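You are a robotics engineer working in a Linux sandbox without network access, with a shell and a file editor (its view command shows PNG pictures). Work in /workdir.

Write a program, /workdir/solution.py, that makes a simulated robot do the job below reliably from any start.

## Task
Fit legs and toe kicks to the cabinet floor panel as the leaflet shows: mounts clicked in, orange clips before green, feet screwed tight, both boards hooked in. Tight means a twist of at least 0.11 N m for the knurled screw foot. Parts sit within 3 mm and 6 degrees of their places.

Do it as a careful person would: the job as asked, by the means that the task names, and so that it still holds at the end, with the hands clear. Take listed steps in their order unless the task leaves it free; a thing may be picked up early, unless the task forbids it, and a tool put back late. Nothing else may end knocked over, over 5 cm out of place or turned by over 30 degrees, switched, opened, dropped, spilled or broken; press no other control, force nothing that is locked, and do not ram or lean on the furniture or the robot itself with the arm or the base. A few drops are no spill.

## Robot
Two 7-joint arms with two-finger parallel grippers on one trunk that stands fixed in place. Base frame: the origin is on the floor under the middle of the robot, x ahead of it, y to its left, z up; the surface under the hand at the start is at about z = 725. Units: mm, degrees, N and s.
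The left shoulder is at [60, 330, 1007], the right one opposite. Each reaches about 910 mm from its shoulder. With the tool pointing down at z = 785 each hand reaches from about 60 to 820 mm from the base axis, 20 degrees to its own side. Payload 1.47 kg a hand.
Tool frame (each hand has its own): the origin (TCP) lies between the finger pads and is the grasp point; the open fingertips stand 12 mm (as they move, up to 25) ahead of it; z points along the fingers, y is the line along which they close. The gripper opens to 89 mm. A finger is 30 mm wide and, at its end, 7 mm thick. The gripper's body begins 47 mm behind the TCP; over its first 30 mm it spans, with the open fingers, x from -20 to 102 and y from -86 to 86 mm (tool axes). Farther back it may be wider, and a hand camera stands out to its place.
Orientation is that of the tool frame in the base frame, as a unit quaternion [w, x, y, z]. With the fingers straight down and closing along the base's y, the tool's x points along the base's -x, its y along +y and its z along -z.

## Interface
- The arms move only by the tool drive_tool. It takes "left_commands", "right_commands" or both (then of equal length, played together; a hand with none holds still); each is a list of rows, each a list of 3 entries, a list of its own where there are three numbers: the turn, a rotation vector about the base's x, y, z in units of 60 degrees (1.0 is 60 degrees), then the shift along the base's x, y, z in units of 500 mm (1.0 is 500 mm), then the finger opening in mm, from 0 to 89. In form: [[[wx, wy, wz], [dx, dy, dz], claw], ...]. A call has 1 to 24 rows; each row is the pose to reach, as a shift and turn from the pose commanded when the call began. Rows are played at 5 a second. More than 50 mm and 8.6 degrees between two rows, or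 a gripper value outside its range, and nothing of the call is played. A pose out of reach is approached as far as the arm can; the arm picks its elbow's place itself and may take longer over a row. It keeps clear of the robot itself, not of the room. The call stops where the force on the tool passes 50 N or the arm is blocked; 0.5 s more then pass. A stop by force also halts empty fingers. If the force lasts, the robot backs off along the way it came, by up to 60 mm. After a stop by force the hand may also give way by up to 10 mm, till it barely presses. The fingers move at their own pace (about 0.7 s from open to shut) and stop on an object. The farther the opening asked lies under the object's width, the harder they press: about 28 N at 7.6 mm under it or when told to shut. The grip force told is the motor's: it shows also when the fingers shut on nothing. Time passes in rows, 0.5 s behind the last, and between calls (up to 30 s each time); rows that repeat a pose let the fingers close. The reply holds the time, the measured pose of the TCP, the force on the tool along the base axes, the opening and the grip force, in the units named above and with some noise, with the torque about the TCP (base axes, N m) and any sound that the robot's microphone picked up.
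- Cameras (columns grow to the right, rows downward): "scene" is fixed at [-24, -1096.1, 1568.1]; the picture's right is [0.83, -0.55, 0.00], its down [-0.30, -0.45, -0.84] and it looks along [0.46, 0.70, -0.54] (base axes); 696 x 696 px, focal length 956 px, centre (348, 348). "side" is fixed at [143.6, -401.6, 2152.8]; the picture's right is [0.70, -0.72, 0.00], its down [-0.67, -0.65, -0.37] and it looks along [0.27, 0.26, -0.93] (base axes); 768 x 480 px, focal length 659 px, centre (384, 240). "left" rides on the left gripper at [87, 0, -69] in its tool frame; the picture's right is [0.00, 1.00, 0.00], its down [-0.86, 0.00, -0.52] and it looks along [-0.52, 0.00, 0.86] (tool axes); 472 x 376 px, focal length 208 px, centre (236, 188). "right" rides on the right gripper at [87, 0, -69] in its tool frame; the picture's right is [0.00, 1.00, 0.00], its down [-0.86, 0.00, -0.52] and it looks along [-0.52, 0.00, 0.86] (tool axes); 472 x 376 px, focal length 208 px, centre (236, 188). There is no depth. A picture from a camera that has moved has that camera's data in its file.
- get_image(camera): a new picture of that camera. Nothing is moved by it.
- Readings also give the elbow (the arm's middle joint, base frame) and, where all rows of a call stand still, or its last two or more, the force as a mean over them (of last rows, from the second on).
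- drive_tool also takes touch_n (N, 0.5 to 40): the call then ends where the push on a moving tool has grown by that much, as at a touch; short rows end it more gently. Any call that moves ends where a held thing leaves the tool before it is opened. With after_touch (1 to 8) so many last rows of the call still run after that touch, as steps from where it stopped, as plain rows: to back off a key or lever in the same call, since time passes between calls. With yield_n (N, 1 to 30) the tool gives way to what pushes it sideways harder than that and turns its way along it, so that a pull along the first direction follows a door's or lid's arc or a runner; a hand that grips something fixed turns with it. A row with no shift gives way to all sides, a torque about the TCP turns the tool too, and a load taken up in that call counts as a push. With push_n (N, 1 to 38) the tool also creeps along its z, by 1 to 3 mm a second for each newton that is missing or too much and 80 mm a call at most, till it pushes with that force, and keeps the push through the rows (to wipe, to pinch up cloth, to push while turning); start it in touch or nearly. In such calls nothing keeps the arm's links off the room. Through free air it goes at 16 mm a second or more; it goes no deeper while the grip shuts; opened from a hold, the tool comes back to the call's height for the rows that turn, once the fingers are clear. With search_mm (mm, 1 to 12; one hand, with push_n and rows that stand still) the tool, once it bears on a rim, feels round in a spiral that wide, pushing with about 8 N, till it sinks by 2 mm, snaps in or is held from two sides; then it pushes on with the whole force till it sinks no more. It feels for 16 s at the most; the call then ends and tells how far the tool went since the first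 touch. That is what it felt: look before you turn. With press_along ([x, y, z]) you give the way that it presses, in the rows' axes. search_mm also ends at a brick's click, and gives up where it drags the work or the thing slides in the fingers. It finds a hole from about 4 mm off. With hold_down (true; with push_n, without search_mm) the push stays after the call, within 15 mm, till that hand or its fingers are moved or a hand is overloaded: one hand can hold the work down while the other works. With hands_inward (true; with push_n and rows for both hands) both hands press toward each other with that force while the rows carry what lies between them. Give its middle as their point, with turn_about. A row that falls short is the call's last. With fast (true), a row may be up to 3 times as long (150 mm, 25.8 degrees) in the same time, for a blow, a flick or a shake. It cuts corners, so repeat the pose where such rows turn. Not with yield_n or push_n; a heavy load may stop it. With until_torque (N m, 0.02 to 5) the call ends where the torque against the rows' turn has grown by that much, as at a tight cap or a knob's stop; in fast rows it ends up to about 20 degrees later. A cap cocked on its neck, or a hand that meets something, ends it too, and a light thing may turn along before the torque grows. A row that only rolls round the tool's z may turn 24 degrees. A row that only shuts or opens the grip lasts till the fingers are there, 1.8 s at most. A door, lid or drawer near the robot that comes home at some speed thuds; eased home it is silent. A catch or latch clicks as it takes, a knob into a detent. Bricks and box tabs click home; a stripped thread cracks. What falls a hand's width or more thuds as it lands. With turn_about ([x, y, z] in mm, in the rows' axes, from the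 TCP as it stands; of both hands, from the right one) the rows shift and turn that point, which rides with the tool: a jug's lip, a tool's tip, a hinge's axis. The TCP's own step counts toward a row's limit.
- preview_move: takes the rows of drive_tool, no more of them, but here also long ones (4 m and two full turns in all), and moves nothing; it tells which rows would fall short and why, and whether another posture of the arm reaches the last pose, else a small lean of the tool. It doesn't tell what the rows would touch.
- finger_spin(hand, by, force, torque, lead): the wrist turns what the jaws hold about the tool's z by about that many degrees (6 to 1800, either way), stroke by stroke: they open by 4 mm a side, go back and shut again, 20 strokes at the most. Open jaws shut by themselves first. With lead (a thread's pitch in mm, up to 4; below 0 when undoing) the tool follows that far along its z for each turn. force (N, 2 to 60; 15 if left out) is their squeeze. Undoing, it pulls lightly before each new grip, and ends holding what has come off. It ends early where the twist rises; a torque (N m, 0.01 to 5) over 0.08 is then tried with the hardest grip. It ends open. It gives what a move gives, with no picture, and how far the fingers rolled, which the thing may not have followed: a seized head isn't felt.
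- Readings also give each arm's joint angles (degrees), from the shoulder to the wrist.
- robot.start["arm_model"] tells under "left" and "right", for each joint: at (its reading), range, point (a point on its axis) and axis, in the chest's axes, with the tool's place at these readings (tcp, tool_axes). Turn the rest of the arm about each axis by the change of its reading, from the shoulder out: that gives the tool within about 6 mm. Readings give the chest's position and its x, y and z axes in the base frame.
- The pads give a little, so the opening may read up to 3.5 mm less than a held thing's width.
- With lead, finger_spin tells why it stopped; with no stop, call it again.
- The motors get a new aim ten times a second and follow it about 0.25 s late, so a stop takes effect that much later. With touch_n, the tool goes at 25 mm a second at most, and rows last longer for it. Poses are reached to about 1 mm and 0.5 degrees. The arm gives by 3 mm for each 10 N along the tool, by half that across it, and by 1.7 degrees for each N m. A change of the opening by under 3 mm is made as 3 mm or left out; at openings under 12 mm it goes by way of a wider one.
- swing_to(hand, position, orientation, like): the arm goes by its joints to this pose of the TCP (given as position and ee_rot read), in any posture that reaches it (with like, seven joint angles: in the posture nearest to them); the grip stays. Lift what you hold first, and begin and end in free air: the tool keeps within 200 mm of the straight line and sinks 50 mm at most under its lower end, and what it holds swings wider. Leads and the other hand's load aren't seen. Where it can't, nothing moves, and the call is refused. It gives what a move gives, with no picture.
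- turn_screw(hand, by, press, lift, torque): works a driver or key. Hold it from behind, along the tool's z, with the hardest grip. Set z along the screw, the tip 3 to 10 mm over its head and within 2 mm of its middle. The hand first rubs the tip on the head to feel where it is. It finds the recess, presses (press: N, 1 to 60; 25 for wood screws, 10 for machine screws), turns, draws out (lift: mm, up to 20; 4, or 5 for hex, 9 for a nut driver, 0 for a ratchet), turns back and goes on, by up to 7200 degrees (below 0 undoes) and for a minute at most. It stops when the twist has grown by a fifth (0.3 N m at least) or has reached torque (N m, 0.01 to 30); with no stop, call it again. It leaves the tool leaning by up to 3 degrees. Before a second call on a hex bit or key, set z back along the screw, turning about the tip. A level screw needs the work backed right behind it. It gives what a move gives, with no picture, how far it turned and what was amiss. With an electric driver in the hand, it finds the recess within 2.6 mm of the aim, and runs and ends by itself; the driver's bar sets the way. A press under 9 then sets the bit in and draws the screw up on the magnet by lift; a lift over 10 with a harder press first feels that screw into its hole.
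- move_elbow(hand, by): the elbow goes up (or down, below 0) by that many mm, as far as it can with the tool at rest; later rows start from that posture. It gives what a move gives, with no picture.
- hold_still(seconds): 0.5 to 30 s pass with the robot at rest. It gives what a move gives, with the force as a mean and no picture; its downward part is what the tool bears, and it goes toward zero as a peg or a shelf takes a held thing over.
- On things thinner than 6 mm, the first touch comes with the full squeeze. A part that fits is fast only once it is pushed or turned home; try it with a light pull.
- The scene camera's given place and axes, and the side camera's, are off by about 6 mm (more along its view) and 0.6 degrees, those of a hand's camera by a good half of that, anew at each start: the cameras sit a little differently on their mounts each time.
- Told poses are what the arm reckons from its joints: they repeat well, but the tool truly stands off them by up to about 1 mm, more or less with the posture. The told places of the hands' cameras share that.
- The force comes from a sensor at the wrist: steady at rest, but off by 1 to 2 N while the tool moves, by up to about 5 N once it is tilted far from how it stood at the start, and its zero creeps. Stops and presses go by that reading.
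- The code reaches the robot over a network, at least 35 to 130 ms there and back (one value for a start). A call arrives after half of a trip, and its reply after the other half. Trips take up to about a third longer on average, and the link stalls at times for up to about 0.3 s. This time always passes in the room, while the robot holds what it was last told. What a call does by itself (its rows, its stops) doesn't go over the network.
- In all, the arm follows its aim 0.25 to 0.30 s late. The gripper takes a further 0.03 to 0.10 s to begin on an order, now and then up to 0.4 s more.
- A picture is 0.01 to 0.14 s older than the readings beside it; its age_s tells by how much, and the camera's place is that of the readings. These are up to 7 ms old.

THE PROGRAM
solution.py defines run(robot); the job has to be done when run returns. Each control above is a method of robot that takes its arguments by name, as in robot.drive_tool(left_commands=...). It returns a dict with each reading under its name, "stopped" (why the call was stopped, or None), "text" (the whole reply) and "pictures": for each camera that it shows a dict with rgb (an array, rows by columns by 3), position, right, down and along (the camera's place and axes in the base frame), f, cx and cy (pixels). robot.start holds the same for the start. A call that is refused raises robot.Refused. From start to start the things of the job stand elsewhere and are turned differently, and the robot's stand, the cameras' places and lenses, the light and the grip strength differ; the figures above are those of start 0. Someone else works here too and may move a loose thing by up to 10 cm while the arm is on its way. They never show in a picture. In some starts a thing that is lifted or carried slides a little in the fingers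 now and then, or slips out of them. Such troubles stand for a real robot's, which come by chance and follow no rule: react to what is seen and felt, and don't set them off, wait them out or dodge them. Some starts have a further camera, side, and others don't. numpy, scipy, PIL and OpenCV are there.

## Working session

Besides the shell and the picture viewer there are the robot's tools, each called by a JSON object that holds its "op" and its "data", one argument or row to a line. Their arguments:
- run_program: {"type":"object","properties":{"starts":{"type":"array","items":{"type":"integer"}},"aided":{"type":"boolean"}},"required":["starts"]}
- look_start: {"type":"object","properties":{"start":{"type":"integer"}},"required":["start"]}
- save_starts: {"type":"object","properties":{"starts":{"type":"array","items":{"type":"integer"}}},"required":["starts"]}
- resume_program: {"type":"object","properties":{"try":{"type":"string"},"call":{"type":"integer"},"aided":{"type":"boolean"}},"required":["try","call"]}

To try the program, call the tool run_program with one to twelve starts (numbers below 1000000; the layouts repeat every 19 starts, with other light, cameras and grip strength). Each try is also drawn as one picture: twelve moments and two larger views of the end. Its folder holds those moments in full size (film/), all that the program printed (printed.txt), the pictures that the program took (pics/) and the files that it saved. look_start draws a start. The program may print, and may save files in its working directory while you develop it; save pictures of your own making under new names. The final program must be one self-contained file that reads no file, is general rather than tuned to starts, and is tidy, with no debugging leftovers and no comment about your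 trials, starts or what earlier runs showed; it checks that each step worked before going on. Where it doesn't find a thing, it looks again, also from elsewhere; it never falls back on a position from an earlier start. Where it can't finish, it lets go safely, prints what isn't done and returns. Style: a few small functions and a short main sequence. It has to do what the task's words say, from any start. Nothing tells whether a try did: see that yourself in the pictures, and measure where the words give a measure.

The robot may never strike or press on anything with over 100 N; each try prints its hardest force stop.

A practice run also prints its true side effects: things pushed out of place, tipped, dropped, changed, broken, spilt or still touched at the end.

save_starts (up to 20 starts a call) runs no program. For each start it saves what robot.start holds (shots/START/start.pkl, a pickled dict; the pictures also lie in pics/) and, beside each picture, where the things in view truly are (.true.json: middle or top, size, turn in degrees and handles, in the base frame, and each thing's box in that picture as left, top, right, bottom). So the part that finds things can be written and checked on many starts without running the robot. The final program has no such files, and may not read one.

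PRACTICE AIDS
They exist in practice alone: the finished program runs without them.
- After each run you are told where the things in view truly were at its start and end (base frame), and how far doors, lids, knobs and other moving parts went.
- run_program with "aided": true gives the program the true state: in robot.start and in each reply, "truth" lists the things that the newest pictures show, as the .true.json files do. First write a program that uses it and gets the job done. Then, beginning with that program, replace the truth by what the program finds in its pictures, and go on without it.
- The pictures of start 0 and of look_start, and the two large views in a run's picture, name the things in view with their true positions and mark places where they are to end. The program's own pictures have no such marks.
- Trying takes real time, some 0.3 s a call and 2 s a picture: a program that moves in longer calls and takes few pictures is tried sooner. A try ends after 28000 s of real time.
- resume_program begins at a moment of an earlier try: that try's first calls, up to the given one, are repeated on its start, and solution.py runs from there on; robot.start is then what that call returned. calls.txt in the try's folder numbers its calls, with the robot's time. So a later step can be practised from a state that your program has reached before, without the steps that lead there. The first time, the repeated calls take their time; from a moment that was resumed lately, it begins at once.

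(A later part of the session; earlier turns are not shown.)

```bash
cd /workdir && cat src/h_act.py src/z_debug.py build.py
```

```text
# ---------------------------------------------------------------- looking closely

def trueness(bench, view):
    """Notes where the work stands now. Returns what is left: the error of this view's height and lean."""
    edges = np.vstack([body.edges for body in bench.work])
    shift = offset(edges, [view], bench.bodies, bench.panel.pose, (5, 5, 1, .3, .3, 2), (8, 6, 4, 3, 2, 2))
    seen, border = shift @ bench.panel.pose, rim(bench.panel)
    border = carried(shift, border[view.sees(border[:, :3], bench.bodies)])
    log('panel', six(inv(bench.panel.pose) @ seen), len(border), len(border) and hits(view, border).mean().round(2))  #dbg
    if len(border) > 30 and hits(view, border).mean() < .6:
        raise Mishap('the panel has been moved')
    bench.panel.pose = at(*seen[:2, 3], TABLE, heading(seen[:3, 0]))
    return seen @ inv(bench.panel.pose)


def pad_frame(hand):
    return at(*apply(hand.pose, np.array([0, 0, 12])), heading(hand.pose[:3, 1]) - 90)


def note_hold(hand, part):
    """Notes how a part that has been gripped, but not yet lifted, sits in the fingers and how it looks there."""
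    view = hand.look()
    shifts = [offset(part.edges, [view], [part], pad_frame(hand), (2, 1, 1, .2, .3, .3), radii)
              for radii in ((3, 2, 2), (7, 4, 3, 2, 2))]
    edges = outline(part, view)
    shift = max(shifts, key=lambda shift: hits(view, carried(shift, edges)).sum())
    pose = (shift if 'board' in part.kind else levelled(view, shift, rim(part)[:, :3].mean(0))) @ part.pose
    hand.held = Body(part.kind, inv(hand.pose) @ pose)
    hand.marks = carried(inv(pose), traced(carried(shift, edges), view))
    save([view], 'hold', part=(part.kind, part.pose), pose=hand.pose)  #dbg
    log('hold', six(inv(pad_frame(hand)) @ pose @ inv(part.pose) @ pad_frame(hand)), len(hand.marks), hits(view, carried(shift, edges)).mean().round(2))  #dbg


def look_holding(hand):
    """Takes a picture, and notes from it how the held part has slid in the fingers."""
    view, frame, part = hand.look(), pad_frame(hand), Body(hand.held.kind, hand.pose @ hand.held.pose)
    save([view], 'held', pose=hand.pose, held=(hand.held.kind, hand.held.pose), marks=hand.marks)  #dbg
    if len(hand.marks) > 20:
        marks = carried(part.pose, hand.marks)
        shift = slide(view, marks, frame, part.skin(20)[:, 2].max() - frame[2, 3] + 18)
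        if not np.allclose(shift, np.eye(4), atol=1e-3):
            shift = offset(carried(shift, marks), [view], [], frame, (.5, .1, 1, 0, 1, 0), (2, 2)) @ shift
            log('SLID', six(inv(frame) @ shift @ frame))  #dbg
        part.pose = shift @ part.pose
    hand.held.pose = inv(hand.pose) @ part.pose
    view.screens.append(part)
    return view


def seated_pose(bench, slot, move, view):
    """The hand's pose with the held part in its seat, from a picture of what takes the part."""
    error = trueness(bench, view)
    part = Body(slot.kind, bench.panel.pose @ slot.seat @ at(yaw=move.turn))
    edges = np.vstack([body.edges for body in bench.work if body.kind == slot.host])
    near = norm(edges[:, :2] - part.pose[:2, 3], axis=1) < norm(part.shape.high[:2]) + 20
    edges = edges[near & (edges[:, 2] > edges[near, 2].max() - 25)]
    view.camera, middle = inv(error) @ view.camera, edges[:, :3].mean(0)
    play = offset(edges, [view], bench.bodies, at(*middle), (.5, .5, 0, 0, 0, .5), (3, 2, 2))
    view.camera = error @ view.camera
    log('host', six(inv(part.pose) @ play @ part.pose))  #dbg
    seated = levelled(view, error @ play, middle) @ part.pose @ inv(move.hand.held.pose)
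    if norm(turn_of(move.hand.held.pose @ move.grasp.pose)) > 4:
        if strain(move.hand, seated, move.grasp.opening, 20, reliefs_of(bench.bodies)) == np.inf:
            raise Mishap(f'the {slot.kind} has turned in the fingers')
    return seated


def sighted(part, view, bodies):
    """A copy of a standing part, moved to where this picture shows it, which may be a finger's width away."""
    trials = [refined(Body(part.kind, at(x, y) @ part.pose), [view], bodies) for x in (0, -7, 7) for y in (0, -7, 7)]
    return max(trials, key=lambda body: np.nansum(evidence(body, [view], bodies)[:2]) + .2 * (body is trials[0]))


def check_around(bench, view, place):
    """Makes sure that the loose things near a place still stand where they were seen."""
    for body in bench.loose:
        if apart(body.pose, place) < 200 and lean(body.pose) < 1:
            others = without(bench.bodies, body)
            now = refined(body, [view], others)
            score = evidence(now, [view], others)
            log('around', body.kind, body.pose[:2, 3].round(), six(inv(body.pose) @ now.pose)[[0, 1, 5]], score.round(2), '*' * int(apart(body.pose, place) < 3))  #dbg
            if score[:2].mean() < .3:
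                raise Mishap(f'a {body.kind} has been moved')


def check_seated(bench, slot, hand):
    """Makes sure that the part just fitted shows in its seat."""
    view = hand.look()
    save([view], 'after', slot=SLOTS.index(slot))  #dbg
    trueness(bench, view)
    *others, part = bench.work
    now = refined(part, [view], others)
    along, across, colour = evidence(now, [view], others)
    log('AFTER', slot.kind, six(inv(part.pose) @ now.pose), np.round([along, across, colour], 2))  #dbg
    if not (along + across + min(colour, .4) > 1.25 and apart(now.pose, part.pose) < 3):
        doubt(bench, slot)
        raise Mishap(f'the {slot.kind} does not show in its seat')


def doubt(bench, slot):
    bench.loose.append(Body(slot.kind, bench.panel.pose @ bench.filled.pop(slot)))


# ---------------------------------------------------------------- handling parts

def rise(bench, hand):
    height = bench.ceiling - apply(hand.aim, hand.skin)[:, 2].min()
    if height > 2:
        hand.glide(raised(hand.aim, height), 20)


def travel(bench, hand, goal):
    """Takes the empty hand to high above goal."""
    bench.use(hand)
    rise(bench, hand)
    hand.follow(route(bench, hand, goal)[0], 42)


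def stages(poses, ground, risen):
    """A route, cut before each step up in the ground that does not follow close on the last."""
    way, cuts, last = norm(np.diff(poses[:, :3, 3], axis=0), axis=1).cumsum(), [], -risen
    for index in np.flatnonzero(np.diff(ground) > 3):
        if last + 70 < way[index] < way[-1] - 15:
            cuts, last = [*cuts, index + 1], way[index]
    log('route', way[-1].round(), cuts, (poses[::7, :3, 3] - [0, 0, TABLE]).round().astype(int).tolist())  #dbg
    return np.split(poses, cuts)


def carry(bench, hand, goal):
    """Takes the held part to just above goal, by a new route whenever it has slid. Returns a picture from there."""
    for _ in range(6):
        skin, (poses, ground) = hand.held.skin(50), route(bench, hand, goal @ inv(hand.held.pose))
        risen = poses[0, 2, 3] - hand.aim[2, 3]
        if risen > 2:
            hand.glide(poses[0], 20)
        for stage in stages(poses, ground, risen):
            hand.follow(stage, 22)
            view = look_holding(hand)
            if np.abs(hand.held.skin(50) - skin).max() > 3:
                break
        else:
            return view
    raise Mishap(f'the {hand.held.kind} keeps sliding')


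def gripping(hand, grasp):
    return abs(hand.read('opening') - grasp.width) < (4 if grasp.firm else 11)


def check_grip(hand, grasp):
    if not gripping(hand, grasp):
        raise Mishap('the part is not in the fingers')


def pick(bench, move):
    hand, part = move.hand, move.part
    hand.opening = move.grasp.opening
    travel(bench, hand, part.pose @ move.grasp.pose)
    for height in np.ptp(part.skin(50)[:, 2]) + 10, 0:
        view = hand.look()
        save([view], 'pick', part=(part.kind, part.pose))  #dbg
        check_around(bench, view, part.pose)
        if lean(part.pose) < 1:
            part.pose = sighted(part, view, without(bench.bodies, part)).pose
        goal = part.pose @ move.grasp.pose
        hand.glide(raised(goal, hand.aim[2, 3] - goal[2, 3]))
        if hand.lower(raised(goal, min(height, hand.aim[2, 3] - goal[2, 3])), 5) > 2.5:
            raise Mishap(f'something lies in the way to a {part.kind}')
    hand.grip(0)
    check_grip(hand, move.grasp)
    log('picked', six(inv(goal) @ hand.pose))  #dbg
    pose = hand.pose @ inv(move.grasp.pose)
    note_hold(hand, Body(part.kind, raised(pose, part.pose[2, 3] - pose[2, 3])))
    bench.loose.remove(part)


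def let_go(bench, hand, opening):
    """Opens the fingers, drops whatever push the arm still has, and rises."""
    hand.held = None
    hand.grip(opening)
    hand.ease()
    rise(bench, hand)


def set_down(bench, move):
    """Tells whether the part is sure to stand where it was meant to."""
    hand = move.hand
    carry(bench, hand, move.goal)
    above = hand.lower(raised(move.goal, -12) @ inv(hand.held.pose), 4) - 12
    log('SETDOWN', round(above, 1), round(lean(move.goal)))  #dbg
    bench.loose.append(Body(move.part.kind, move.goal))
    let_go(bench, hand, move.grasp.opening)
    return abs(above) < 5 and lean(move.part.pose) < 1


def press(hand, force):
    hand.drive([hand.aim] * 12, push_n=force, yield_n=2, press_along=[0, 0, -1])


def sink(bench, slot, move, view):
    """Lowers the part into its seat. Where it meets a rim, it is lifted and aimed anew, a little wider each time."""
    hand = move.hand
    for attempt in range(10):
        beside = .35 * max(0, attempt - 1) ** .5 * np.array([np.cos(2.4 * attempt), np.sin(2.4 * attempt)])
        seated = at(*beside) @ seated_pose(bench, slot, move, view)
        hand.glide(raised(seated, max(hand.aim[2, 3] - seated[2, 3], (slot.rims[0] + 4) * (attempt == 0))), 5)
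        height = hand.lower(raised(seated, -8), 10, 2.6) - 8
        log('PECK', slot.kind, attempt, 'IN' if height < .55 * slot.rims[-1] else 'out', round(height, 1), six(inv(seated) @ raised(hand.pose, -height))[[0, 1, 3, 4, 5]], hand.side, move.grasp.tilt)  #dbg
        check_grip(hand, move.grasp)
        if height < -7:
            raise Mishap(f'nothing bears the {slot.kind}')
        if 3 < height < .55 * slot.rims[-1]:
            press(hand, 8)
        if hand.pose[2, 3] - seated[2, 3] < min(5, .55 * slot.rims[-1]):
            return
        hand.glide(raised(hand.aim, 7), 5)
        view = look_holding(hand)
    raise Mishap(f'the {slot.kind} would not go in')


def centre(bench, slot, move):
    """Draws a board that is hooked in to the middle of its play."""
    hand = move.hand
    x, y = (seated_pose(bench, slot, move, look_holding(hand)) - hand.pose)[:2, 3]
    log('CENTRE', round(x, 2), round(y, 2))  #dbg
    hand.glide(at(x, y, .5) @ hand.aim)


def click(hand):
    for force in 26, 30, 34:
        if 'snap' not in hand.heard:
            press(hand, force)
    if 'snap' not in hand.heard:
        raise Mishap('the mount did not click in')


def insert(bench, slot, move):
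    hand = move.hand
    view = carry(bench, hand, move.goal @ (at(5, -5) if 'board' in slot.kind else at()))
    hand.heard = ''
    sink(bench, slot, move, view)
    if slot.kind == 'mount':
        click(hand)
    if 'board' in slot.kind:
        centre(bench, slot, move)
    bench.filled[slot] = slot.seat
    let_go(bench, hand, move.grasp.opening)
    check_seated(bench, slot, hand)


# ---------------------------------------------------------------- screwing a foot tight

def screwed(angle):
    """How a foot moves as it is turned clockwise by this angle."""
    return at(z=-PITCH * angle / 360, yaw=-angle)


def strokes(bench, foot):
    """The ways to turn a foot at this pose, best first: hand, grasp, its first pose on the foot, and its sweep."""
    reliefs, found = reliefs_of([body for body in bench.bodies if apart(body.pose, foot) > 5]), []
    by_tilt = {grasp.tilt: grasp for grasp in grasps('foot') if grasp.tilt >= 0}
    for hand, grasp in itertools.product(bench.hands, by_tilt.values()):
        facing = heading(foot[:3, 3] - hand.shoulder) - heading((foot @ grasp.pose)[:3, 1]) - 90
        poses = [at(yaw=facing + yaw) @ grasp.pose for yaw in range(120, -121, -8)]
        for fits, run in itertools.groupby(poses, lambda p: strain(hand, foot @ p, grasp.opening, 25, reliefs) < 2):
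            run = list(run)
            if fits and len(run) > 5:
                found.append((hand, grasp, run[0], 8 * len(run) - 8))
    return sorted(found, key=lambda entry: entry[1].tilt * 3 - entry[3])


def reach_foot(bench, slot):
    """Puts a hand round the foot. Returns that hand, its grasp and sweep, and the foot's pose as it is seen."""
    foot = bench.panel.pose @ bench.filled[slot]
    for hand, grasp, first, sweep in strokes(bench, foot):
        bench.use(hand)
        stroke = [foot @ screwed(angle) @ first for angle in np.linspace(0, sweep, 11)]
        if hand.can_follow(hand.between(hand.aim, foot @ first)[::4] + stroke):
            break
    else:
        raise Mishap('no hand can turn the foot')
    log('SWEEP', hand.side, grasp.tilt, sweep, 0)  #dbg
    hand.opening = grasp.opening
    travel(bench, hand, foot @ first)
    foot = trueness(bench, hand.look()) @ bench.panel.pose @ bench.filled[slot]
    hand.glide(raised(foot @ first, hand.aim[2, 3] - (foot @ first)[2, 3]))
    if hand.lower(foot @ first, 5) > 2.5:
        raise Mishap('something lies in the way to the foot')
    return hand, grasp, sweep, foot, first


def turn_foot(hand, grasp, foot, first, angles, twist):
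    """One stroke through these angles, and back with open fingers. Returns its angle, and if that twist ended it."""
    resisted = not hand.drive([foot @ screwed(angle) @ first for angle in angles], until_torque=twist)
    if resisted and 'torque' not in hand.reply['stopped']:
        raise Mishap('the hand was held up at the foot')
    angle = min(range(0, angles[-1] + 1), key=lambda a: norm(turn_of(inv(foot @ screwed(a) @ first) @ hand.pose)))
    hand.grip(grasp.opening)
    back = np.linspace(angle, 0, angle // 16 + 2)[1:]
    hand.move([foot @ at(z=-PITCH * angle / 360, yaw=-a) @ first for a in back], fast=True)
    return angle, resisted


def tighten(bench, slot):
    """Runs the foot down in long strokes, then turns it slowly till it has twice stood the twist."""
    hand, grasp, sweep, foot, first = reach_foot(bench, slot)
    stops, resisted = 0, False
    for _ in range(90):
        hand.grip(0)
        if not gripping(hand, grasp):
            break
        left = int((bench.filled[slot][2, 3] - slot.seat[2, 3] + THREAD) * 360 / PITCH) - 72
        slowly = resisted or left < 16
        angles = range(2, 41, 2) if slowly else range(8, min(sweep, left) + 1, 8)
        angle, resisted = turn_foot(hand, grasp, foot, first, angles, TIGHT if slowly else .25)
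        foot, bench.filled[slot] = (raised(pose, -PITCH * angle / 360) for pose in (foot, bench.filled[slot]))
        stops = stops + 1 if slowly and resisted else 0
        log('STROKE', angle, 2088 - left + angle, slowly, resisted)  #dbg
        if stops >= 2 and left < 400:
            bench.filled[slot] = raised(slot.seat, -THREAD)
            return rise(bench, hand)
        if left < -700:
            break
    doubt(bench, slot)
    raise Mishap('the foot does not get tight')


# ---------------------------------------------------------------- the job

def free(bench, hand):
    """Takes a hand out of whatever it was doing. What it still holds is put on the table."""
    hand.rest()
    if hand.held and hand.read('opening') > 6:
        hand.ease()
        part = look_holding(hand).screens[-1]
        grasp = Grasp(inv(hand.held.pose), hand.read('opening'), 0, 0, False)
        moves = set_downs(bench, part, {(hand, grasp): 0}) or rightings(bench, part, {(hand, grasp): 0})
        if moves:
            return set_down(bench, min(moves, key=lambda move: move.cost))
        hand.lower(raised(hand.aim, TABLE - part.skin(20)[:, 2].min()), 4)
    if hand.held:
        bench.loose.append(Body(hand.held.kind, hand.pose @ hand.held.pose))
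    let_go(bench, hand, max(hand.opening, min(OPEN, int(hand.read('opening')) + 10)))


def fill(bench, slot):
    """Brings a part into the slot, by way of the table if need be, and makes it fast."""
    move, troubled = None, False
    for _ in range(16):
        try:
            if troubled:
                free(bench, bench.active)
                bench.active.park()
                resurvey(bench)
            troubled = False
            if slot not in bench.filled:
                move = plan(bench, slot)
                log('MOVE', SLOTS.index(slot), move.part.kind, brief(move.part.pose), move.hand.side, move.grasp.tilt, move.grasp.width, move.turn, round(move.cost, 1))  #dbg
                pick(bench, move)
                if move.turn is None:
                    troubled = not set_down(bench, move)
                    continue
                insert(bench, slot, move)
            if slot.kind == 'foot':
                save_state(bench)  #dbg
                tighten(bench, slot)
            save_state(bench)  #dbg
            return
        except (Mishap, bench.robot.Refused) as mishap:
            log('MISHAP', mishap)  #dbg
            print('!', mishap, LOG['n'])  #dbg
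            troubled = True
            if move:
                move.grasp.cost += .5
            LOG['mishaps'] = LOG.get('mishaps', 0) + 1  #dbg
            if LOG['mishaps'] > MISHAPS: raise  #dbg
    raise Mishap(f'a {slot.kind} could not be fitted')


def retire(bench):
    """Lets go safely and takes the hands out of the way."""
    with contextlib.suppress(Mishap, bench.robot.Refused):
        if bench.panel:
            free(bench, bench.active)
        for hand in bench.hands:
            hand.park()


def run(robot):
    bench, done = Bench(robot), 0
    try:
        survey(bench)
        for slot in SLOTS:
            fill(bench, slot)
            done += 1
    except Exception as trouble:
        log(traceback.format_exc())  #dbg
        print(f'Stopped: {trouble}. Not done:', ', '.join(slot.kind for slot in SLOTS[done:]))
    retire(bench)


import pickle, time, traceback, copy
np.set_printoptions(linewidth=250, suppress=True, legacy='1.25')
MISHAPS = 9
LOG = {'n': 0, 't': 0, 'file': None, 'saves': 0, 't0': time.time()}


def log(*words):
    if LOG['file'] is None:
        LOG['file'] = open('log.txt', 'w')
    print(f"{LOG['n']:4d} {LOG['t']:6.1f}", *words, file=LOG['file'], flush=True)


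def brief(pose):
    return np.r_[pose[:3, 3], heading(pose[:3, 0]), np.degrees(np.arccos(np.clip(pose[2, 2], -1, 1)))].round(1)


def six(pose):
    return np.r_[pose[:3, 3], turn_of(pose)].round(2)


def log_call(hand, count, options):
    r = hand.reply
    log('   .', hand.side[0], count, options or '', hand.read('position'), 'F', hand.read('wrist_force'), 'T', hand.read('wrist_torque'), 'o', hand.read('opening'),
        'q', hand.read('joint angles').round().astype(int), (r['stopped'] or '')[:60], r.get('heard') or '', *[k for k in r if 'reach' in k])


def log_bench(bench):
    for b in bench.bodies:
        log('body', b.kind, brief(b.pose), b.middle.round())
    save_state(bench)


def save_state(bench):
    hands = [{k: v for k, v in h.__dict__.items() if k not in ('robot', 'reply', 'held')} | {'held': h.held and (h.held.kind, h.held.pose)} for h in bench.hands]
    pack = lambda bodies: [(b.kind, b.pose) for b in bodies]
    pickle.dump(dict(hands=hands, panel=bench.panel.pose, fixtures=pack(bench.fixtures), loose=pack(bench.loose),
                     filled={SLOTS.index(s): p for s, p in bench.filled.items()}), open(f"state{LOG['n']:04d}.pkl", 'wb'))


def load_state(bench, state):
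    for h, d in zip(bench.hands, state['hands']):
        h.__dict__.update(d)
        h.held = d['held'] and Body(*d['held'])
    bench.panel, bench.filled = Body('panel', state['panel']), {SLOTS[i]: p for i, p in state['filled'].items()}
    bench.fixtures, bench.loose = ([Body(*b) for b in state[k]] for k in ('fixtures', 'loose'))


def save(views, tag, **more):
    rows = [dict(rgb=(255 * (v.light - .002).clip(0) ** (1 / 2.2)).round().astype('u1'), side=v.hand.side, focal=v.focal, centre=v.centre, camera=v.camera, grey=v.grey,
                 screens=[(b.kind, b.pose) for b in v.screens]) for v in views]
    pickle.dump(dict(views=rows, **more), open(f"{tag}{LOG['n']:04d}.pkl", 'wb'))


class Counted:
    def __init__(self, robot):
        self.robot, self.start, self.Refused = robot, robot.start, robot.Refused

    def __getattr__(self, name):
        def call(**arguments):
            reply = getattr(self.robot, name)(**arguments)
            LOG['n'] += 1
            LOG['t'] = reply.get('time_s', LOG['t'])
            if name == 'preview_move' and 'fall short' in reply['text']:
                log('preview', reply['text'][:200].replace('\n', ' '))
            return reply
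        return call


def debug_run(robot, main):
    try:
        main(Counted(robot))
    except Exception:
        log(traceback.format_exc())
        print(traceback.format_exc().splitlines()[-1])
    log('end', 'real', round(time.time() - LOG['t0']), 'cpu', round(time.process_time()))
import glob,sys,re
# build.py [extra.py | final]
arg=sys.argv[1] if len(sys.argv)>1 else None
parts=[open(f).read() for f in sorted(glob.glob('/workdir/src/*.py')) if not(arg=='final' and 'debug' in f)]
s=''.join(parts)
if arg=='final': s=''.join(l for l in s.splitlines(True) if not l.rstrip().endswith('#dbg'))
else:
    if arg: s+='\n\n'+open(arg).read()
    s+='\n\nmain = run\n\n\ndef run(robot):\n    debug_run(robot, main)\n'
compile(s,'solution.py','exec')
open('/workdir/solution.py','w').write(s);print(len(s.splitlines()),'lines')
```

```bash
cd /workdir && python3 build.py x4.py && rm -rf src_027 && cp -r src src_027
```

```text
1741 lines
```

{"op": "run_program", "data": {
  "starts": [200,201,202,203,204,205,206,207]
}}

```text
start 200: the program ran to its end; ended at 3367 s after 2459 calls; force stops 0; side effects: none; picture: runs/027_start200/film.png
truly, at the start (base frame, mm): square cabinet leg middle [769.0, -45.0, 772.0], turned -82.0 degrees; square cabinet leg middle [671.0, 198.0, 772.0], turned 78.0 degrees; square cabinet leg middle [527.0, 126.0, 772.0], turned 118.0 degrees; square cabinet leg middle [803.0, 159.0, 772.0], turned 39.0 degrees; orange kick clip middle [679.0, -331.0, 732.0], turned -98.0 degrees; orange kick clip middle [570.0, -582.0, 732.0], turned -84.0 degrees; green kick clip middle [744.0, -545.0, 732.0], turned -34.0 degrees; green kick clip middle [775.0, -457.0, 732.0], turned 102.0 degrees; long toe kick middle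 [546.0, 322.0, 779.0], turned -179.0 degrees; short toe kick middle [576.0, -470.0, 779.0], turned 1.0 degrees; black leg mount middle [451.0, 143.0, 740.0], turned -161.0 degrees; knurled screw foot middle [416.0, -104.0, 743.0], turned 96.0 degrees; black leg mount middle [433.0, 256.0, 740.0], turned 85.0 degrees; knurled screw foot middle [465.0, -358.0, 743.0], turned -168.0 degrees; black leg mount middle [638.0, 98.0, 740.0], turned 172.0 degrees; knurled screw foot middle [563.0, -371.0, 743.0], turned -1.0 degrees
truly, at the end (base frame, mm): square cabinet leg middle [662.0, -10.0, 793.0], turned -90.0 degrees; square cabinet leg middle [521.0, -190.0, 793.0], turned 180.0 degrees; square cabinet leg middle [662.0, -190.0, 793.0], turned 90.0 degrees; square cabinet leg middle [522.0, -10.0, 793.0], turned 90.0 degrees; orange kick clip middle [510.0, -10.0, 774.0], turned -90.0 degrees; orange kick clip middle [508.0, -190.0, 774.0], turned -90.0 degrees; green kick clip middle [662.0, -202.0, 774.0], turned 0.0 degrees; green kick clip middle [522.0, -202.0, 788.0], turned 0.0 degrees; long toe kick middle [546.0, 322.0, 779.0], turned -179.0 degrees; short toe kick middle [576.0, -470.0, 779.0], turned 1.0 degrees; black leg mount middle [661.0, -190.0, 752.0], turned -90.0 degrees; knurled screw foot middle [416.0, -104.0, 743.0], turned 96.0 degrees; black leg mount middle [521.0, -10.0, 752.0], turned 180.0 degrees; knurled screw foot middle [662.0, -10.0, 851.0], turned 96.0 degrees; black leg mount middle [521.0, -190.0, 752.0], turned 90.0 degrees; knurled screw foot middle [504.0, 126.0, 746.0], turned 65.0 degrees
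! a mount slipped out of the fingers 100
! a leg slipped out of the fingers 341
! a foot slipped out of the fingers 880
! a foot slipped out of the fingers 1185
LookupError: a foot is nowhere to be seen

start 201: the program ran to its end; ended at 3964 s after 2957 calls; force stops 0; side effects: plinth foot3 on the floor; picture: runs/027_start201/film.png
truly, at the start (base frame, mm): square cabinet leg middle [706.0, 205.0, 772.0], turned 78.0 degrees; square cabinet leg middle [765.0, -16.0, 772.0], turned 68.0 degrees; square cabinet leg middle [789.0, 158.0, 772.0], turned -136.0 degrees; square cabinet leg middle [868.0, 176.0, 772.0], turned -29.0 degrees; orange kick clip middle [638.0, -240.0, 732.0], turned -82.0 degrees; orange kick clip middle [874.0, -411.0, 732.0], turned -30.0 degrees; green kick clip middle [734.0, -268.0, 732.0], turned 135.0 degrees; green kick clip middle [758.0, -351.0, 732.0], turned -92.0 degrees; long toe kick middle [674.0, 343.0, 779.0], turned 165.0 degrees; short toe kick middle [617.0, -439.0, 779.0], turned 14.0 degrees; black leg mount middle [450.0, 170.0, 740.0], turned -111.0 degrees; knurled screw foot middle [497.0, -258.0, 743.0], turned -148.0 degrees; black leg mount middle [441.0, 276.0, 740.0], turned -113.0 degrees; knurled screw foot middle [448.0, -374.0, 743.0], turned 84.0 degrees; black leg mount middle [625.0, 195.0, 740.0], turned 154.0 degrees; knurled screw foot middle [637.0, -344.0, 743.0], turned 101.0 degrees
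truly, at the end (base frame, mm): square cabinet leg middle [661.0, -140.0, 793.0], turned 0.0 degrees; square cabinet leg middle [661.0, 40.0, 793.0], turned 90.0 degrees; square cabinet leg middle [521.0, -140.0, 793.0], turned 180.0 degrees; square cabinet leg middle [521.0, 40.0, 793.0], turned 0.0 degrees; orange kick clip middle [509.0, 40.0, 774.0], turned -90.0 degrees; orange kick clip middle [508.0, -140.0, 774.0], turned -90.0 degrees; green kick clip middle [662.0, -152.0, 774.0], turned 0.0 degrees; green kick clip middle [522.0, -152.0, 788.0], turned 0.0 degrees; long toe kick middle [674.0, 343.0, 779.0], turned 165.0 degrees; short toe kick middle [511.0, 216.0, 775.0], turned 45.0 degrees; black leg mount middle [661.0, -140.0, 752.0], turned 180.0 degrees; knurled screw foot middle [661.0, 40.0, 851.0], turned -118.0 degrees; black leg mount middle [521.0, 40.0, 752.0], turned -90.0 degrees; knurled screw foot middle [448.0, -374.0, 743.0], turned 84.0 degrees; black leg mount middle [661.0, 40.0, 752.0], turned 180.0 degrees; knurled screw foot middle [665.0, -268.0, 746.0], turned 69.0 degrees
! a mount slipped out of the fingers 183
! a leg slipped out of the fingers 308
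! a green clip has been moved 855
! a foot slipped out of the fingers 964
! a foot slipped out of the fingers 1173
LookupError: a foot is nowhere to be seen

start 202: the program ran to its end; ended at 3283 s after 2303 calls; force stops 0; side effects: none; picture: runs/027_start202/film.png
truly, at the start (base frame, mm): square cabinet leg middle [813.0, 250.0, 772.0], turned 3.0 degrees; square cabinet leg middle [618.0, 248.0, 772.0], turned -113.0 degrees; square cabinet leg middle [502.0, 197.0, 772.0], turned -18.0 degrees; square cabinet leg middle [753.0, 2.0, 772.0], turned 78.0 degrees; orange kick clip middle [672.0, -258.0, 732.0], turned 55.0 degrees; orange kick clip middle [765.0, -110.0, 732.0], turned 176.0 degrees; green kick clip middle [561.0, -561.0, 732.0], turned -78.0 degrees; green kick clip middle [760.0, -316.0, 732.0], turned -91.0 degrees; long toe kick middle [710.0, 307.0, 775.0], turned 0.0 degrees; short toe kick middle [628.0, -414.0, 779.0], turned 5.0 degrees; black leg mount middle [469.0, 370.0, 740.0], turned 69.0 degrees; knurled screw foot middle [439.0, -282.0, 743.0], turned 79.0 degrees; black leg mount middle [568.0, 410.0, 740.0], turned -104.0 degrees; knurled screw foot middle [452.0, -425.0, 743.0], turned -48.0 degrees; black leg mount middle [700.0, 240.0, 740.0], turned 0.0 degrees; knurled screw foot middle [649.0, -339.0, 743.0], turned 103.0 degrees
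truly, at the end (base frame, mm): square cabinet leg middle [521.0, 40.0, 793.0], turned 0.0 degrees; square cabinet leg middle [521.0, -141.0, 793.0], turned 90.0 degrees; square cabinet leg middle [661.0, -141.0, 793.0], turned -90.0 degrees; square cabinet leg middle [661.0, 39.0, 793.0], turned 90.0 degrees; orange kick clip middle [509.0, 40.0, 774.0], turned -90.0 degrees; orange kick clip middle [508.0, -141.0, 774.0], turned -90.0 degrees; green kick clip middle [662.0, -153.0, 774.0], turned 1.0 degrees; green kick clip middle [522.0, -153.0, 788.0], turned 0.0 degrees; long toe kick middle [710.0, 307.0, 775.0], turned 0.0 degrees; short toe kick middle [628.0, -414.0, 779.0], turned 5.0 degrees; black leg mount middle [661.0, -140.0, 752.0], turned 90.0 degrees; knurled screw foot middle [546.0, 191.0, 746.0], turned 76.0 degrees; black leg mount middle [661.0, 40.0, 752.0], turned 0.0 degrees; knurled screw foot middle [452.0, -425.0, 743.0], turned -48.0 degrees; black leg mount middle [521.0, 40.0, 752.0], turned -90.0 degrees; knurled screw foot middle [649.0, -339.0, 743.0], turned 103.0 degrees
! a mount slipped out of the fingers 163
! a leg slipped out of the fingers 362
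! a orange clip slipped out of the fingers 784
! a foot slipped out of the fingers 965
LookupError: a foot is nowhere to be seen

start 203: the program ran to its end; ended at 2530 s after 1640 calls; force stops 0; side effects: none; picture: runs/027_start203/film.png
truly, at the start (base frame, mm): square cabinet leg middle [922.0, 261.0, 772.0], turned 95.0 degrees; square cabinet leg middle [779.0, 226.0, 772.0], turned 28.0 degrees; square cabinet leg middle [546.0, 318.0, 772.0], turned -39.0 degrees; square cabinet leg middle [652.0, 308.0, 772.0], turned -97.0 degrees; orange kick clip middle [656.0, -223.0, 732.0], turned -85.0 degrees; orange kick clip middle [497.0, -446.0, 732.0], turned 100.0 degrees; green kick clip middle [694.0, -298.0, 732.0], turned 72.0 degrees; green kick clip middle [793.0, -292.0, 732.0], turned -94.0 degrees; long toe kick middle [640.0, 377.0, 779.0], turned -180.0 degrees; short toe kick middle [647.0, -377.0, 779.0], turned 0.0 degrees; black leg mount middle [463.0, 73.0, 740.0], turned -168.0 degrees; knurled screw foot middle [461.0, -122.0, 743.0], turned 91.0 degrees; black leg mount middle [472.0, 301.0, 740.0], turned -19.0 degrees; knurled screw foot middle [619.0, -487.0, 743.0], turned -114.0 degrees; black leg mount middle [576.0, 249.0, 740.0], turned -85.0 degrees; knurled screw foot middle [467.0, -269.0, 743.0], turned -23.0 degrees
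truly, at the end (base frame, mm): square cabinet leg middle [922.0, 261.0, 772.0], turned 95.0 degrees; square cabinet leg middle [779.0, 226.0, 772.0], turned 28.0 degrees; square cabinet leg middle [546.0, 318.0, 772.0], turned -39.0 degrees; square cabinet leg middle [652.0, 308.0, 772.0], turned -97.0 degrees; orange kick clip middle [656.0, -223.0, 732.0], turned -85.0 degrees; orange kick clip middle [497.0, -446.0, 732.0], turned 100.0 degrees; green kick clip middle [694.0, -298.0, 732.0], turned 72.0 degrees; green kick clip middle [793.0, -292.0, 732.0], turned -94.0 degrees; long toe kick middle [640.0, 377.0, 779.0], turned -180.0 degrees; short toe kick middle [647.0, -377.0, 779.0], turned 0.0 degrees; black leg mount middle [711.0, -90.0, 752.0], turned -180.0 degrees; knurled screw foot middle [461.0, -122.0, 743.0], turned 91.0 degrees; black leg mount middle [571.0, -90.0, 752.0], turned 0.0 degrees; knurled screw foot middle [619.0, -487.0, 743.0], turned -114.0 degrees; black leg mount middle [576.0, 249.0, 740.0], turned -85.0 degrees; knurled screw foot middle [467.0, -269.0, 743.0], turned -23.0 degrees
! a mount slipped out of the fingers 157
<run_path>.Mishap: a mount could not be fitted

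start 204: the program ran to its end; ended at 2954 s after 2103 calls; force stops 0; side effects: plinth foot3 on the floor; picture: runs/027_start204/film.png
truly, at the start (base frame, mm): square cabinet leg middle [458.0, 178.0, 772.0], turned -86.0 degrees; square cabinet leg middle [724.0, 205.0, 772.0], turned -24.0 degrees; square cabinet leg middle [768.0, 70.0, 772.0], turned -173.0 degrees; square cabinet leg middle [804.0, 197.0, 772.0], turned -72.0 degrees; orange kick clip middle [702.0, -558.0, 732.0], turned 127.0 degrees; orange kick clip middle [811.0, -422.0, 732.0], turned 102.0 degrees; green kick clip middle [756.0, -306.0, 732.0], turned -100.0 degrees; green kick clip middle [670.0, -304.0, 732.0], turned -101.0 degrees; long toe kick middle [555.0, 355.0, 775.0], turned 175.0 degrees; short toe kick middle [599.0, -475.0, 779.0], turned -2.0 degrees; black leg mount middle [422.0, 101.0, 740.0], turned 117.0 degrees; knurled screw foot middle [483.0, -318.0, 743.0], turned -121.0 degrees; black leg mount middle [460.0, 284.0, 740.0], turned 180.0 degrees; knurled screw foot middle [488.0, -406.0, 743.0], turned -20.0 degrees; black leg mount middle [515.0, 103.0, 740.0], turned -119.0 degrees; knurled screw foot middle [680.0, -399.0, 743.0], turned 153.0 degrees
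truly, at the end (base frame, mm): square cabinet leg middle [661.0, -190.0, 793.0], turned -179.0 degrees; square cabinet leg middle [521.0, -190.0, 793.0], turned -89.0 degrees; square cabinet leg middle [661.0, -10.0, 793.0], turned 180.0 degrees; square cabinet leg middle [520.0, -10.0, 793.0], turned -90.0 degrees; orange kick clip middle [508.0, -10.0, 774.0], turned -90.0 degrees; orange kick clip middle [509.0, -190.0, 774.0], turned -90.0 degrees; green kick clip middle [521.0, -203.0, 788.0], turned 1.0 degrees; green kick clip middle [661.0, -202.0, 774.0], turned 1.0 degrees; long toe kick middle [556.0, 355.0, 775.0], turned 175.0 degrees; short toe kick middle [599.0, -475.0, 779.0], turned -2.0 degrees; black leg mount middle [520.0, -190.0, 752.0], turned 90.0 degrees; knurled screw foot middle [661.0, -10.0, 851.0], turned -92.0 degrees; black leg mount middle [520.0, -10.0, 752.0], turned -180.0 degrees; knurled screw foot middle [488.0, -406.0, 743.0], turned -20.0 degrees; black leg mount middle [660.0, -190.0, 752.0], turned -180.0 degrees; knurled screw foot middle [680.0, -399.0, 743.0], turned 153.0 degrees
! a mount slipped out of the fingers 183
! a leg slipped out of the fingers 322
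! a foot slipped out of the fingers 664
! a foot slipped out of the fingers 969
LookupError: a foot is nowhere to be seen

start 205: the program ran to its end; ended at 4621 s after 3371 calls; force stops 0; side effects: none; picture: runs/027_start205/film.png
truly, at the start (base frame, mm): square cabinet leg middle [568.0, 127.0, 772.0], turned -59.0 degrees; square cabinet leg middle [773.0, 23.0, 772.0], turned -128.0 degrees; square cabinet leg middle [637.0, 106.0, 772.0], turned -79.0 degrees; square cabinet leg middle [736.0, 203.0, 772.0], turned -129.0 degrees; orange kick clip middle [645.0, -304.0, 732.0], turned -118.0 degrees; orange kick clip middle [627.0, -400.0, 732.0], turned -100.0 degrees; green kick clip middle [767.0, -214.0, 732.0], turned 170.0 degrees; green kick clip middle [769.0, -395.0, 732.0], turned 107.0 degrees; long toe kick middle [682.0, 279.0, 779.0], turned -180.0 degrees; short toe kick middle [754.0, -481.0, 775.0], turned 171.0 degrees; black leg mount middle [448.0, 104.0, 740.0], turned -161.0 degrees; knurled screw foot middle [474.0, -315.0, 743.0], turned 74.0 degrees; black leg mount middle [473.0, 252.0, 740.0], turned -78.0 degrees; knurled screw foot middle [464.0, -403.0, 743.0], turned -13.0 degrees; black leg mount middle [733.0, 95.0, 740.0], turned 90.0 degrees; knurled screw foot middle [546.0, -335.0, 743.0], turned -95.0 degrees
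truly, at the end (base frame, mm): square cabinet leg middle [660.0, -190.0, 793.0], turned -90.0 degrees; square cabinet leg middle [520.0, -9.0, 793.0], turned 0.0 degrees; square cabinet leg middle [520.0, -189.0, 793.0], turned -90.0 degrees; square cabinet leg middle [660.0, -10.0, 793.0], turned -90.0 degrees; orange kick clip middle [508.0, -10.0, 774.0], turned -90.0 degrees; orange kick clip middle [508.0, -189.0, 774.0], turned -90.0 degrees; green kick clip middle [660.0, -202.0, 774.0], turned 0.0 degrees; green kick clip middle [521.0, -201.0, 788.0], turned 0.0 degrees; long toe kick middle [682.0, 279.0, 779.0], turned -180.0 degrees; short toe kick middle [754.0, -481.0, 775.0], turned 171.0 degrees; black leg mount middle [660.0, -190.0, 752.0], turned 90.0 degrees; knurled screw foot middle [660.0, -190.0, 851.0], turned 75.0 degrees; black leg mount middle [660.0, -10.0, 752.0], turned -90.0 degrees; knurled screw foot middle [499.0, -408.0, 746.0], turned 124.0 degrees; black leg mount middle [520.0, -190.0, 752.0], turned 0.0 degrees; knurled screw foot middle [520.0, -9.0, 851.0], turned -14.0 degrees
! a mount slipped out of the fingers 179
! a leg slipped out of the fingers 377
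! a orange clip has been moved 616
! a foot slipped out of the fingers 790
! a foot slipped out of the fingers 1269
! a foot slipped out of the fingers 1772
LookupError: a foot is nowhere to be seen

start 206: the program ran to its end; ended at 3353 s after 2236 calls; force stops 0; side effects: none; picture: runs/027_start206/film.png
truly, at the start (base frame, mm): square cabinet leg middle [426.0, -157.0, 772.0], turned -143.0 degrees; square cabinet leg middle [839.0, 244.0, 772.0], turned 158.0 degrees; square cabinet leg middle [656.0, 339.0, 772.0], turned -129.0 degrees; square cabinet leg middle [549.0, 363.0, 772.0], turned -2.0 degrees; orange kick clip middle [644.0, -314.0, 732.0], turned -90.0 degrees; orange kick clip middle [452.0, -307.0, 732.0], turned -155.0 degrees; green kick clip middle [738.0, -315.0, 732.0], turned -90.0 degrees; green kick clip middle [758.0, -201.0, 732.0], turned 177.0 degrees; long toe kick middle [566.0, 272.0, 779.0], turned -179.0 degrees; short toe kick middle [739.0, -478.0, 775.0], turned -106.0 degrees; black leg mount middle [664.0, 153.0, 740.0], turned -25.0 degrees; knurled screw foot middle [640.0, -394.0, 743.0], turned 17.0 degrees; black leg mount middle [467.0, 155.0, 740.0], turned 19.0 degrees; knurled screw foot middle [481.0, -417.0, 743.0], turned 100.0 degrees; black leg mount middle [569.0, 124.0, 740.0], turned -180.0 degrees; knurled screw foot middle [534.0, -296.0, 743.0], turned -162.0 degrees
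truly, at the end (base frame, mm): square cabinet leg middle [662.0, -190.0, 793.0], turned -180.0 degrees; square cabinet leg middle [521.0, -10.0, 793.0], turned -180.0 degrees; square cabinet leg middle [661.0, -9.0, 793.0], turned -180.0 degrees; square cabinet leg middle [521.0, -189.0, 793.0], turned -180.0 degrees; orange kick clip middle [509.0, -10.0, 774.0], turned -90.0 degrees; orange kick clip middle [509.0, -190.0, 774.0], turned -90.0 degrees; green kick clip middle [662.0, -202.0, 774.0], turned 0.0 degrees; green kick clip middle [522.0, -202.0, 788.0], turned 0.0 degrees; long toe kick middle [566.0, 272.0, 779.0], turned -179.0 degrees; short toe kick middle [626.0, -323.0, 775.0], turned -180.0 degrees; black leg mount middle [521.0, -10.0, 752.0], turned 0.0 degrees; knurled screw foot middle [662.0, -190.0, 851.0], turned 147.0 degrees; black leg mount middle [661.0, -190.0, 752.0], turned 0.0 degrees; knurled screw foot middle [661.0, -9.0, 851.0], turned 130.0 degrees; black leg mount middle [661.0, -10.0, 752.0], turned 90.0 degrees; knurled screw foot middle [521.0, -189.0, 851.0], turned -90.0 degrees
! a mount slipped out of the fingers 130
! a leg slipped out of the fingers 409
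! a foot slipped out of the fingers 1011
! a foot slipped out of the fingers 1246
! a foot slipped out of the fingers 1813

start 207: the program ran to its end; ended at 4582 s after 3127 calls; force stops 0; side effects: plinth foot2 on the floor; picture: runs/027_start207/film.png
truly, at the start (base frame, mm): square cabinet leg middle [583.0, 171.0, 772.0], turned 27.0 degrees; square cabinet leg middle [732.0, 240.0, 772.0], turned 157.0 degrees; square cabinet leg middle [765.0, 142.0, 772.0], turned 86.0 degrees; square cabinet leg middle [763.0, 341.0, 772.0], turned -104.0 degrees; orange kick clip middle [679.0, -415.0, 732.0], turned -92.0 degrees; orange kick clip middle [649.0, -256.0, 732.0], turned -67.0 degrees; green kick clip middle [750.0, -252.0, 732.0], turned -113.0 degrees; green kick clip middle [790.0, -427.0, 732.0], turned -148.0 degrees; long toe kick middle [547.0, 415.0, 775.0], turned 175.0 degrees; short toe kick middle [583.0, -523.0, 775.0], turned -8.0 degrees; black leg mount middle [447.0, 163.0, 740.0], turned 20.0 degrees; knurled screw foot middle [420.0, -259.0, 743.0], turned -84.0 degrees; black leg mount middle [447.0, 242.0, 740.0], turned -172.0 degrees; knurled screw foot middle [445.0, -394.0, 743.0], turned -24.0 degrees; black leg mount middle [680.0, 153.0, 740.0], turned 154.0 degrees; knurled screw foot middle [546.0, -314.0, 743.0], turned -91.0 degrees
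truly, at the end (base frame, mm): square cabinet leg middle [661.0, -140.0, 793.0], turned 0.0 degrees; square cabinet leg middle [521.0, -139.0, 793.0], turned 90.0 degrees; square cabinet leg middle [662.0, 41.0, 793.0], turned 90.0 degrees; square cabinet leg middle [521.0, 41.0, 793.0], turned -90.0 degrees; orange kick clip middle [509.0, 41.0, 774.0], turned -90.0 degrees; orange kick clip middle [509.0, -139.0, 774.0], turned -89.0 degrees; green kick clip middle [661.0, -152.0, 774.0], turned 0.0 degrees; green kick clip middle [522.0, -151.0, 788.0], turned 0.0 degrees; long toe kick middle [547.0, 415.0, 775.0], turned 175.0 degrees; short toe kick middle [583.0, -523.0, 775.0], turned -8.0 degrees; black leg mount middle [661.0, -140.0, 752.0], turned 0.0 degrees; knurled screw foot middle [521.0, 41.0, 851.0], turned -33.0 degrees; black leg mount middle [521.0, -139.0, 752.0], turned 90.0 degrees; knurled screw foot middle [661.0, -140.0, 851.0], turned 6.0 degrees; black leg mount middle [521.0, 41.0, 752.0], turned 180.0 degrees; knurled screw foot middle [3.0, -1174.0, 18.0], turned 13.0 degrees
! a mount has been moved 170
! a mount slipped out of the fingers 247
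! a leg slipped out of the fingers 433
! no leg can be reached 679
! no leg can be reached 754
! a foot slipped out of the fingers 1181
! a foot slipped out of the fingers 1768
! a foot slipped out of the fingers 2003
LookupError: a foot is nowhere to be seen
```

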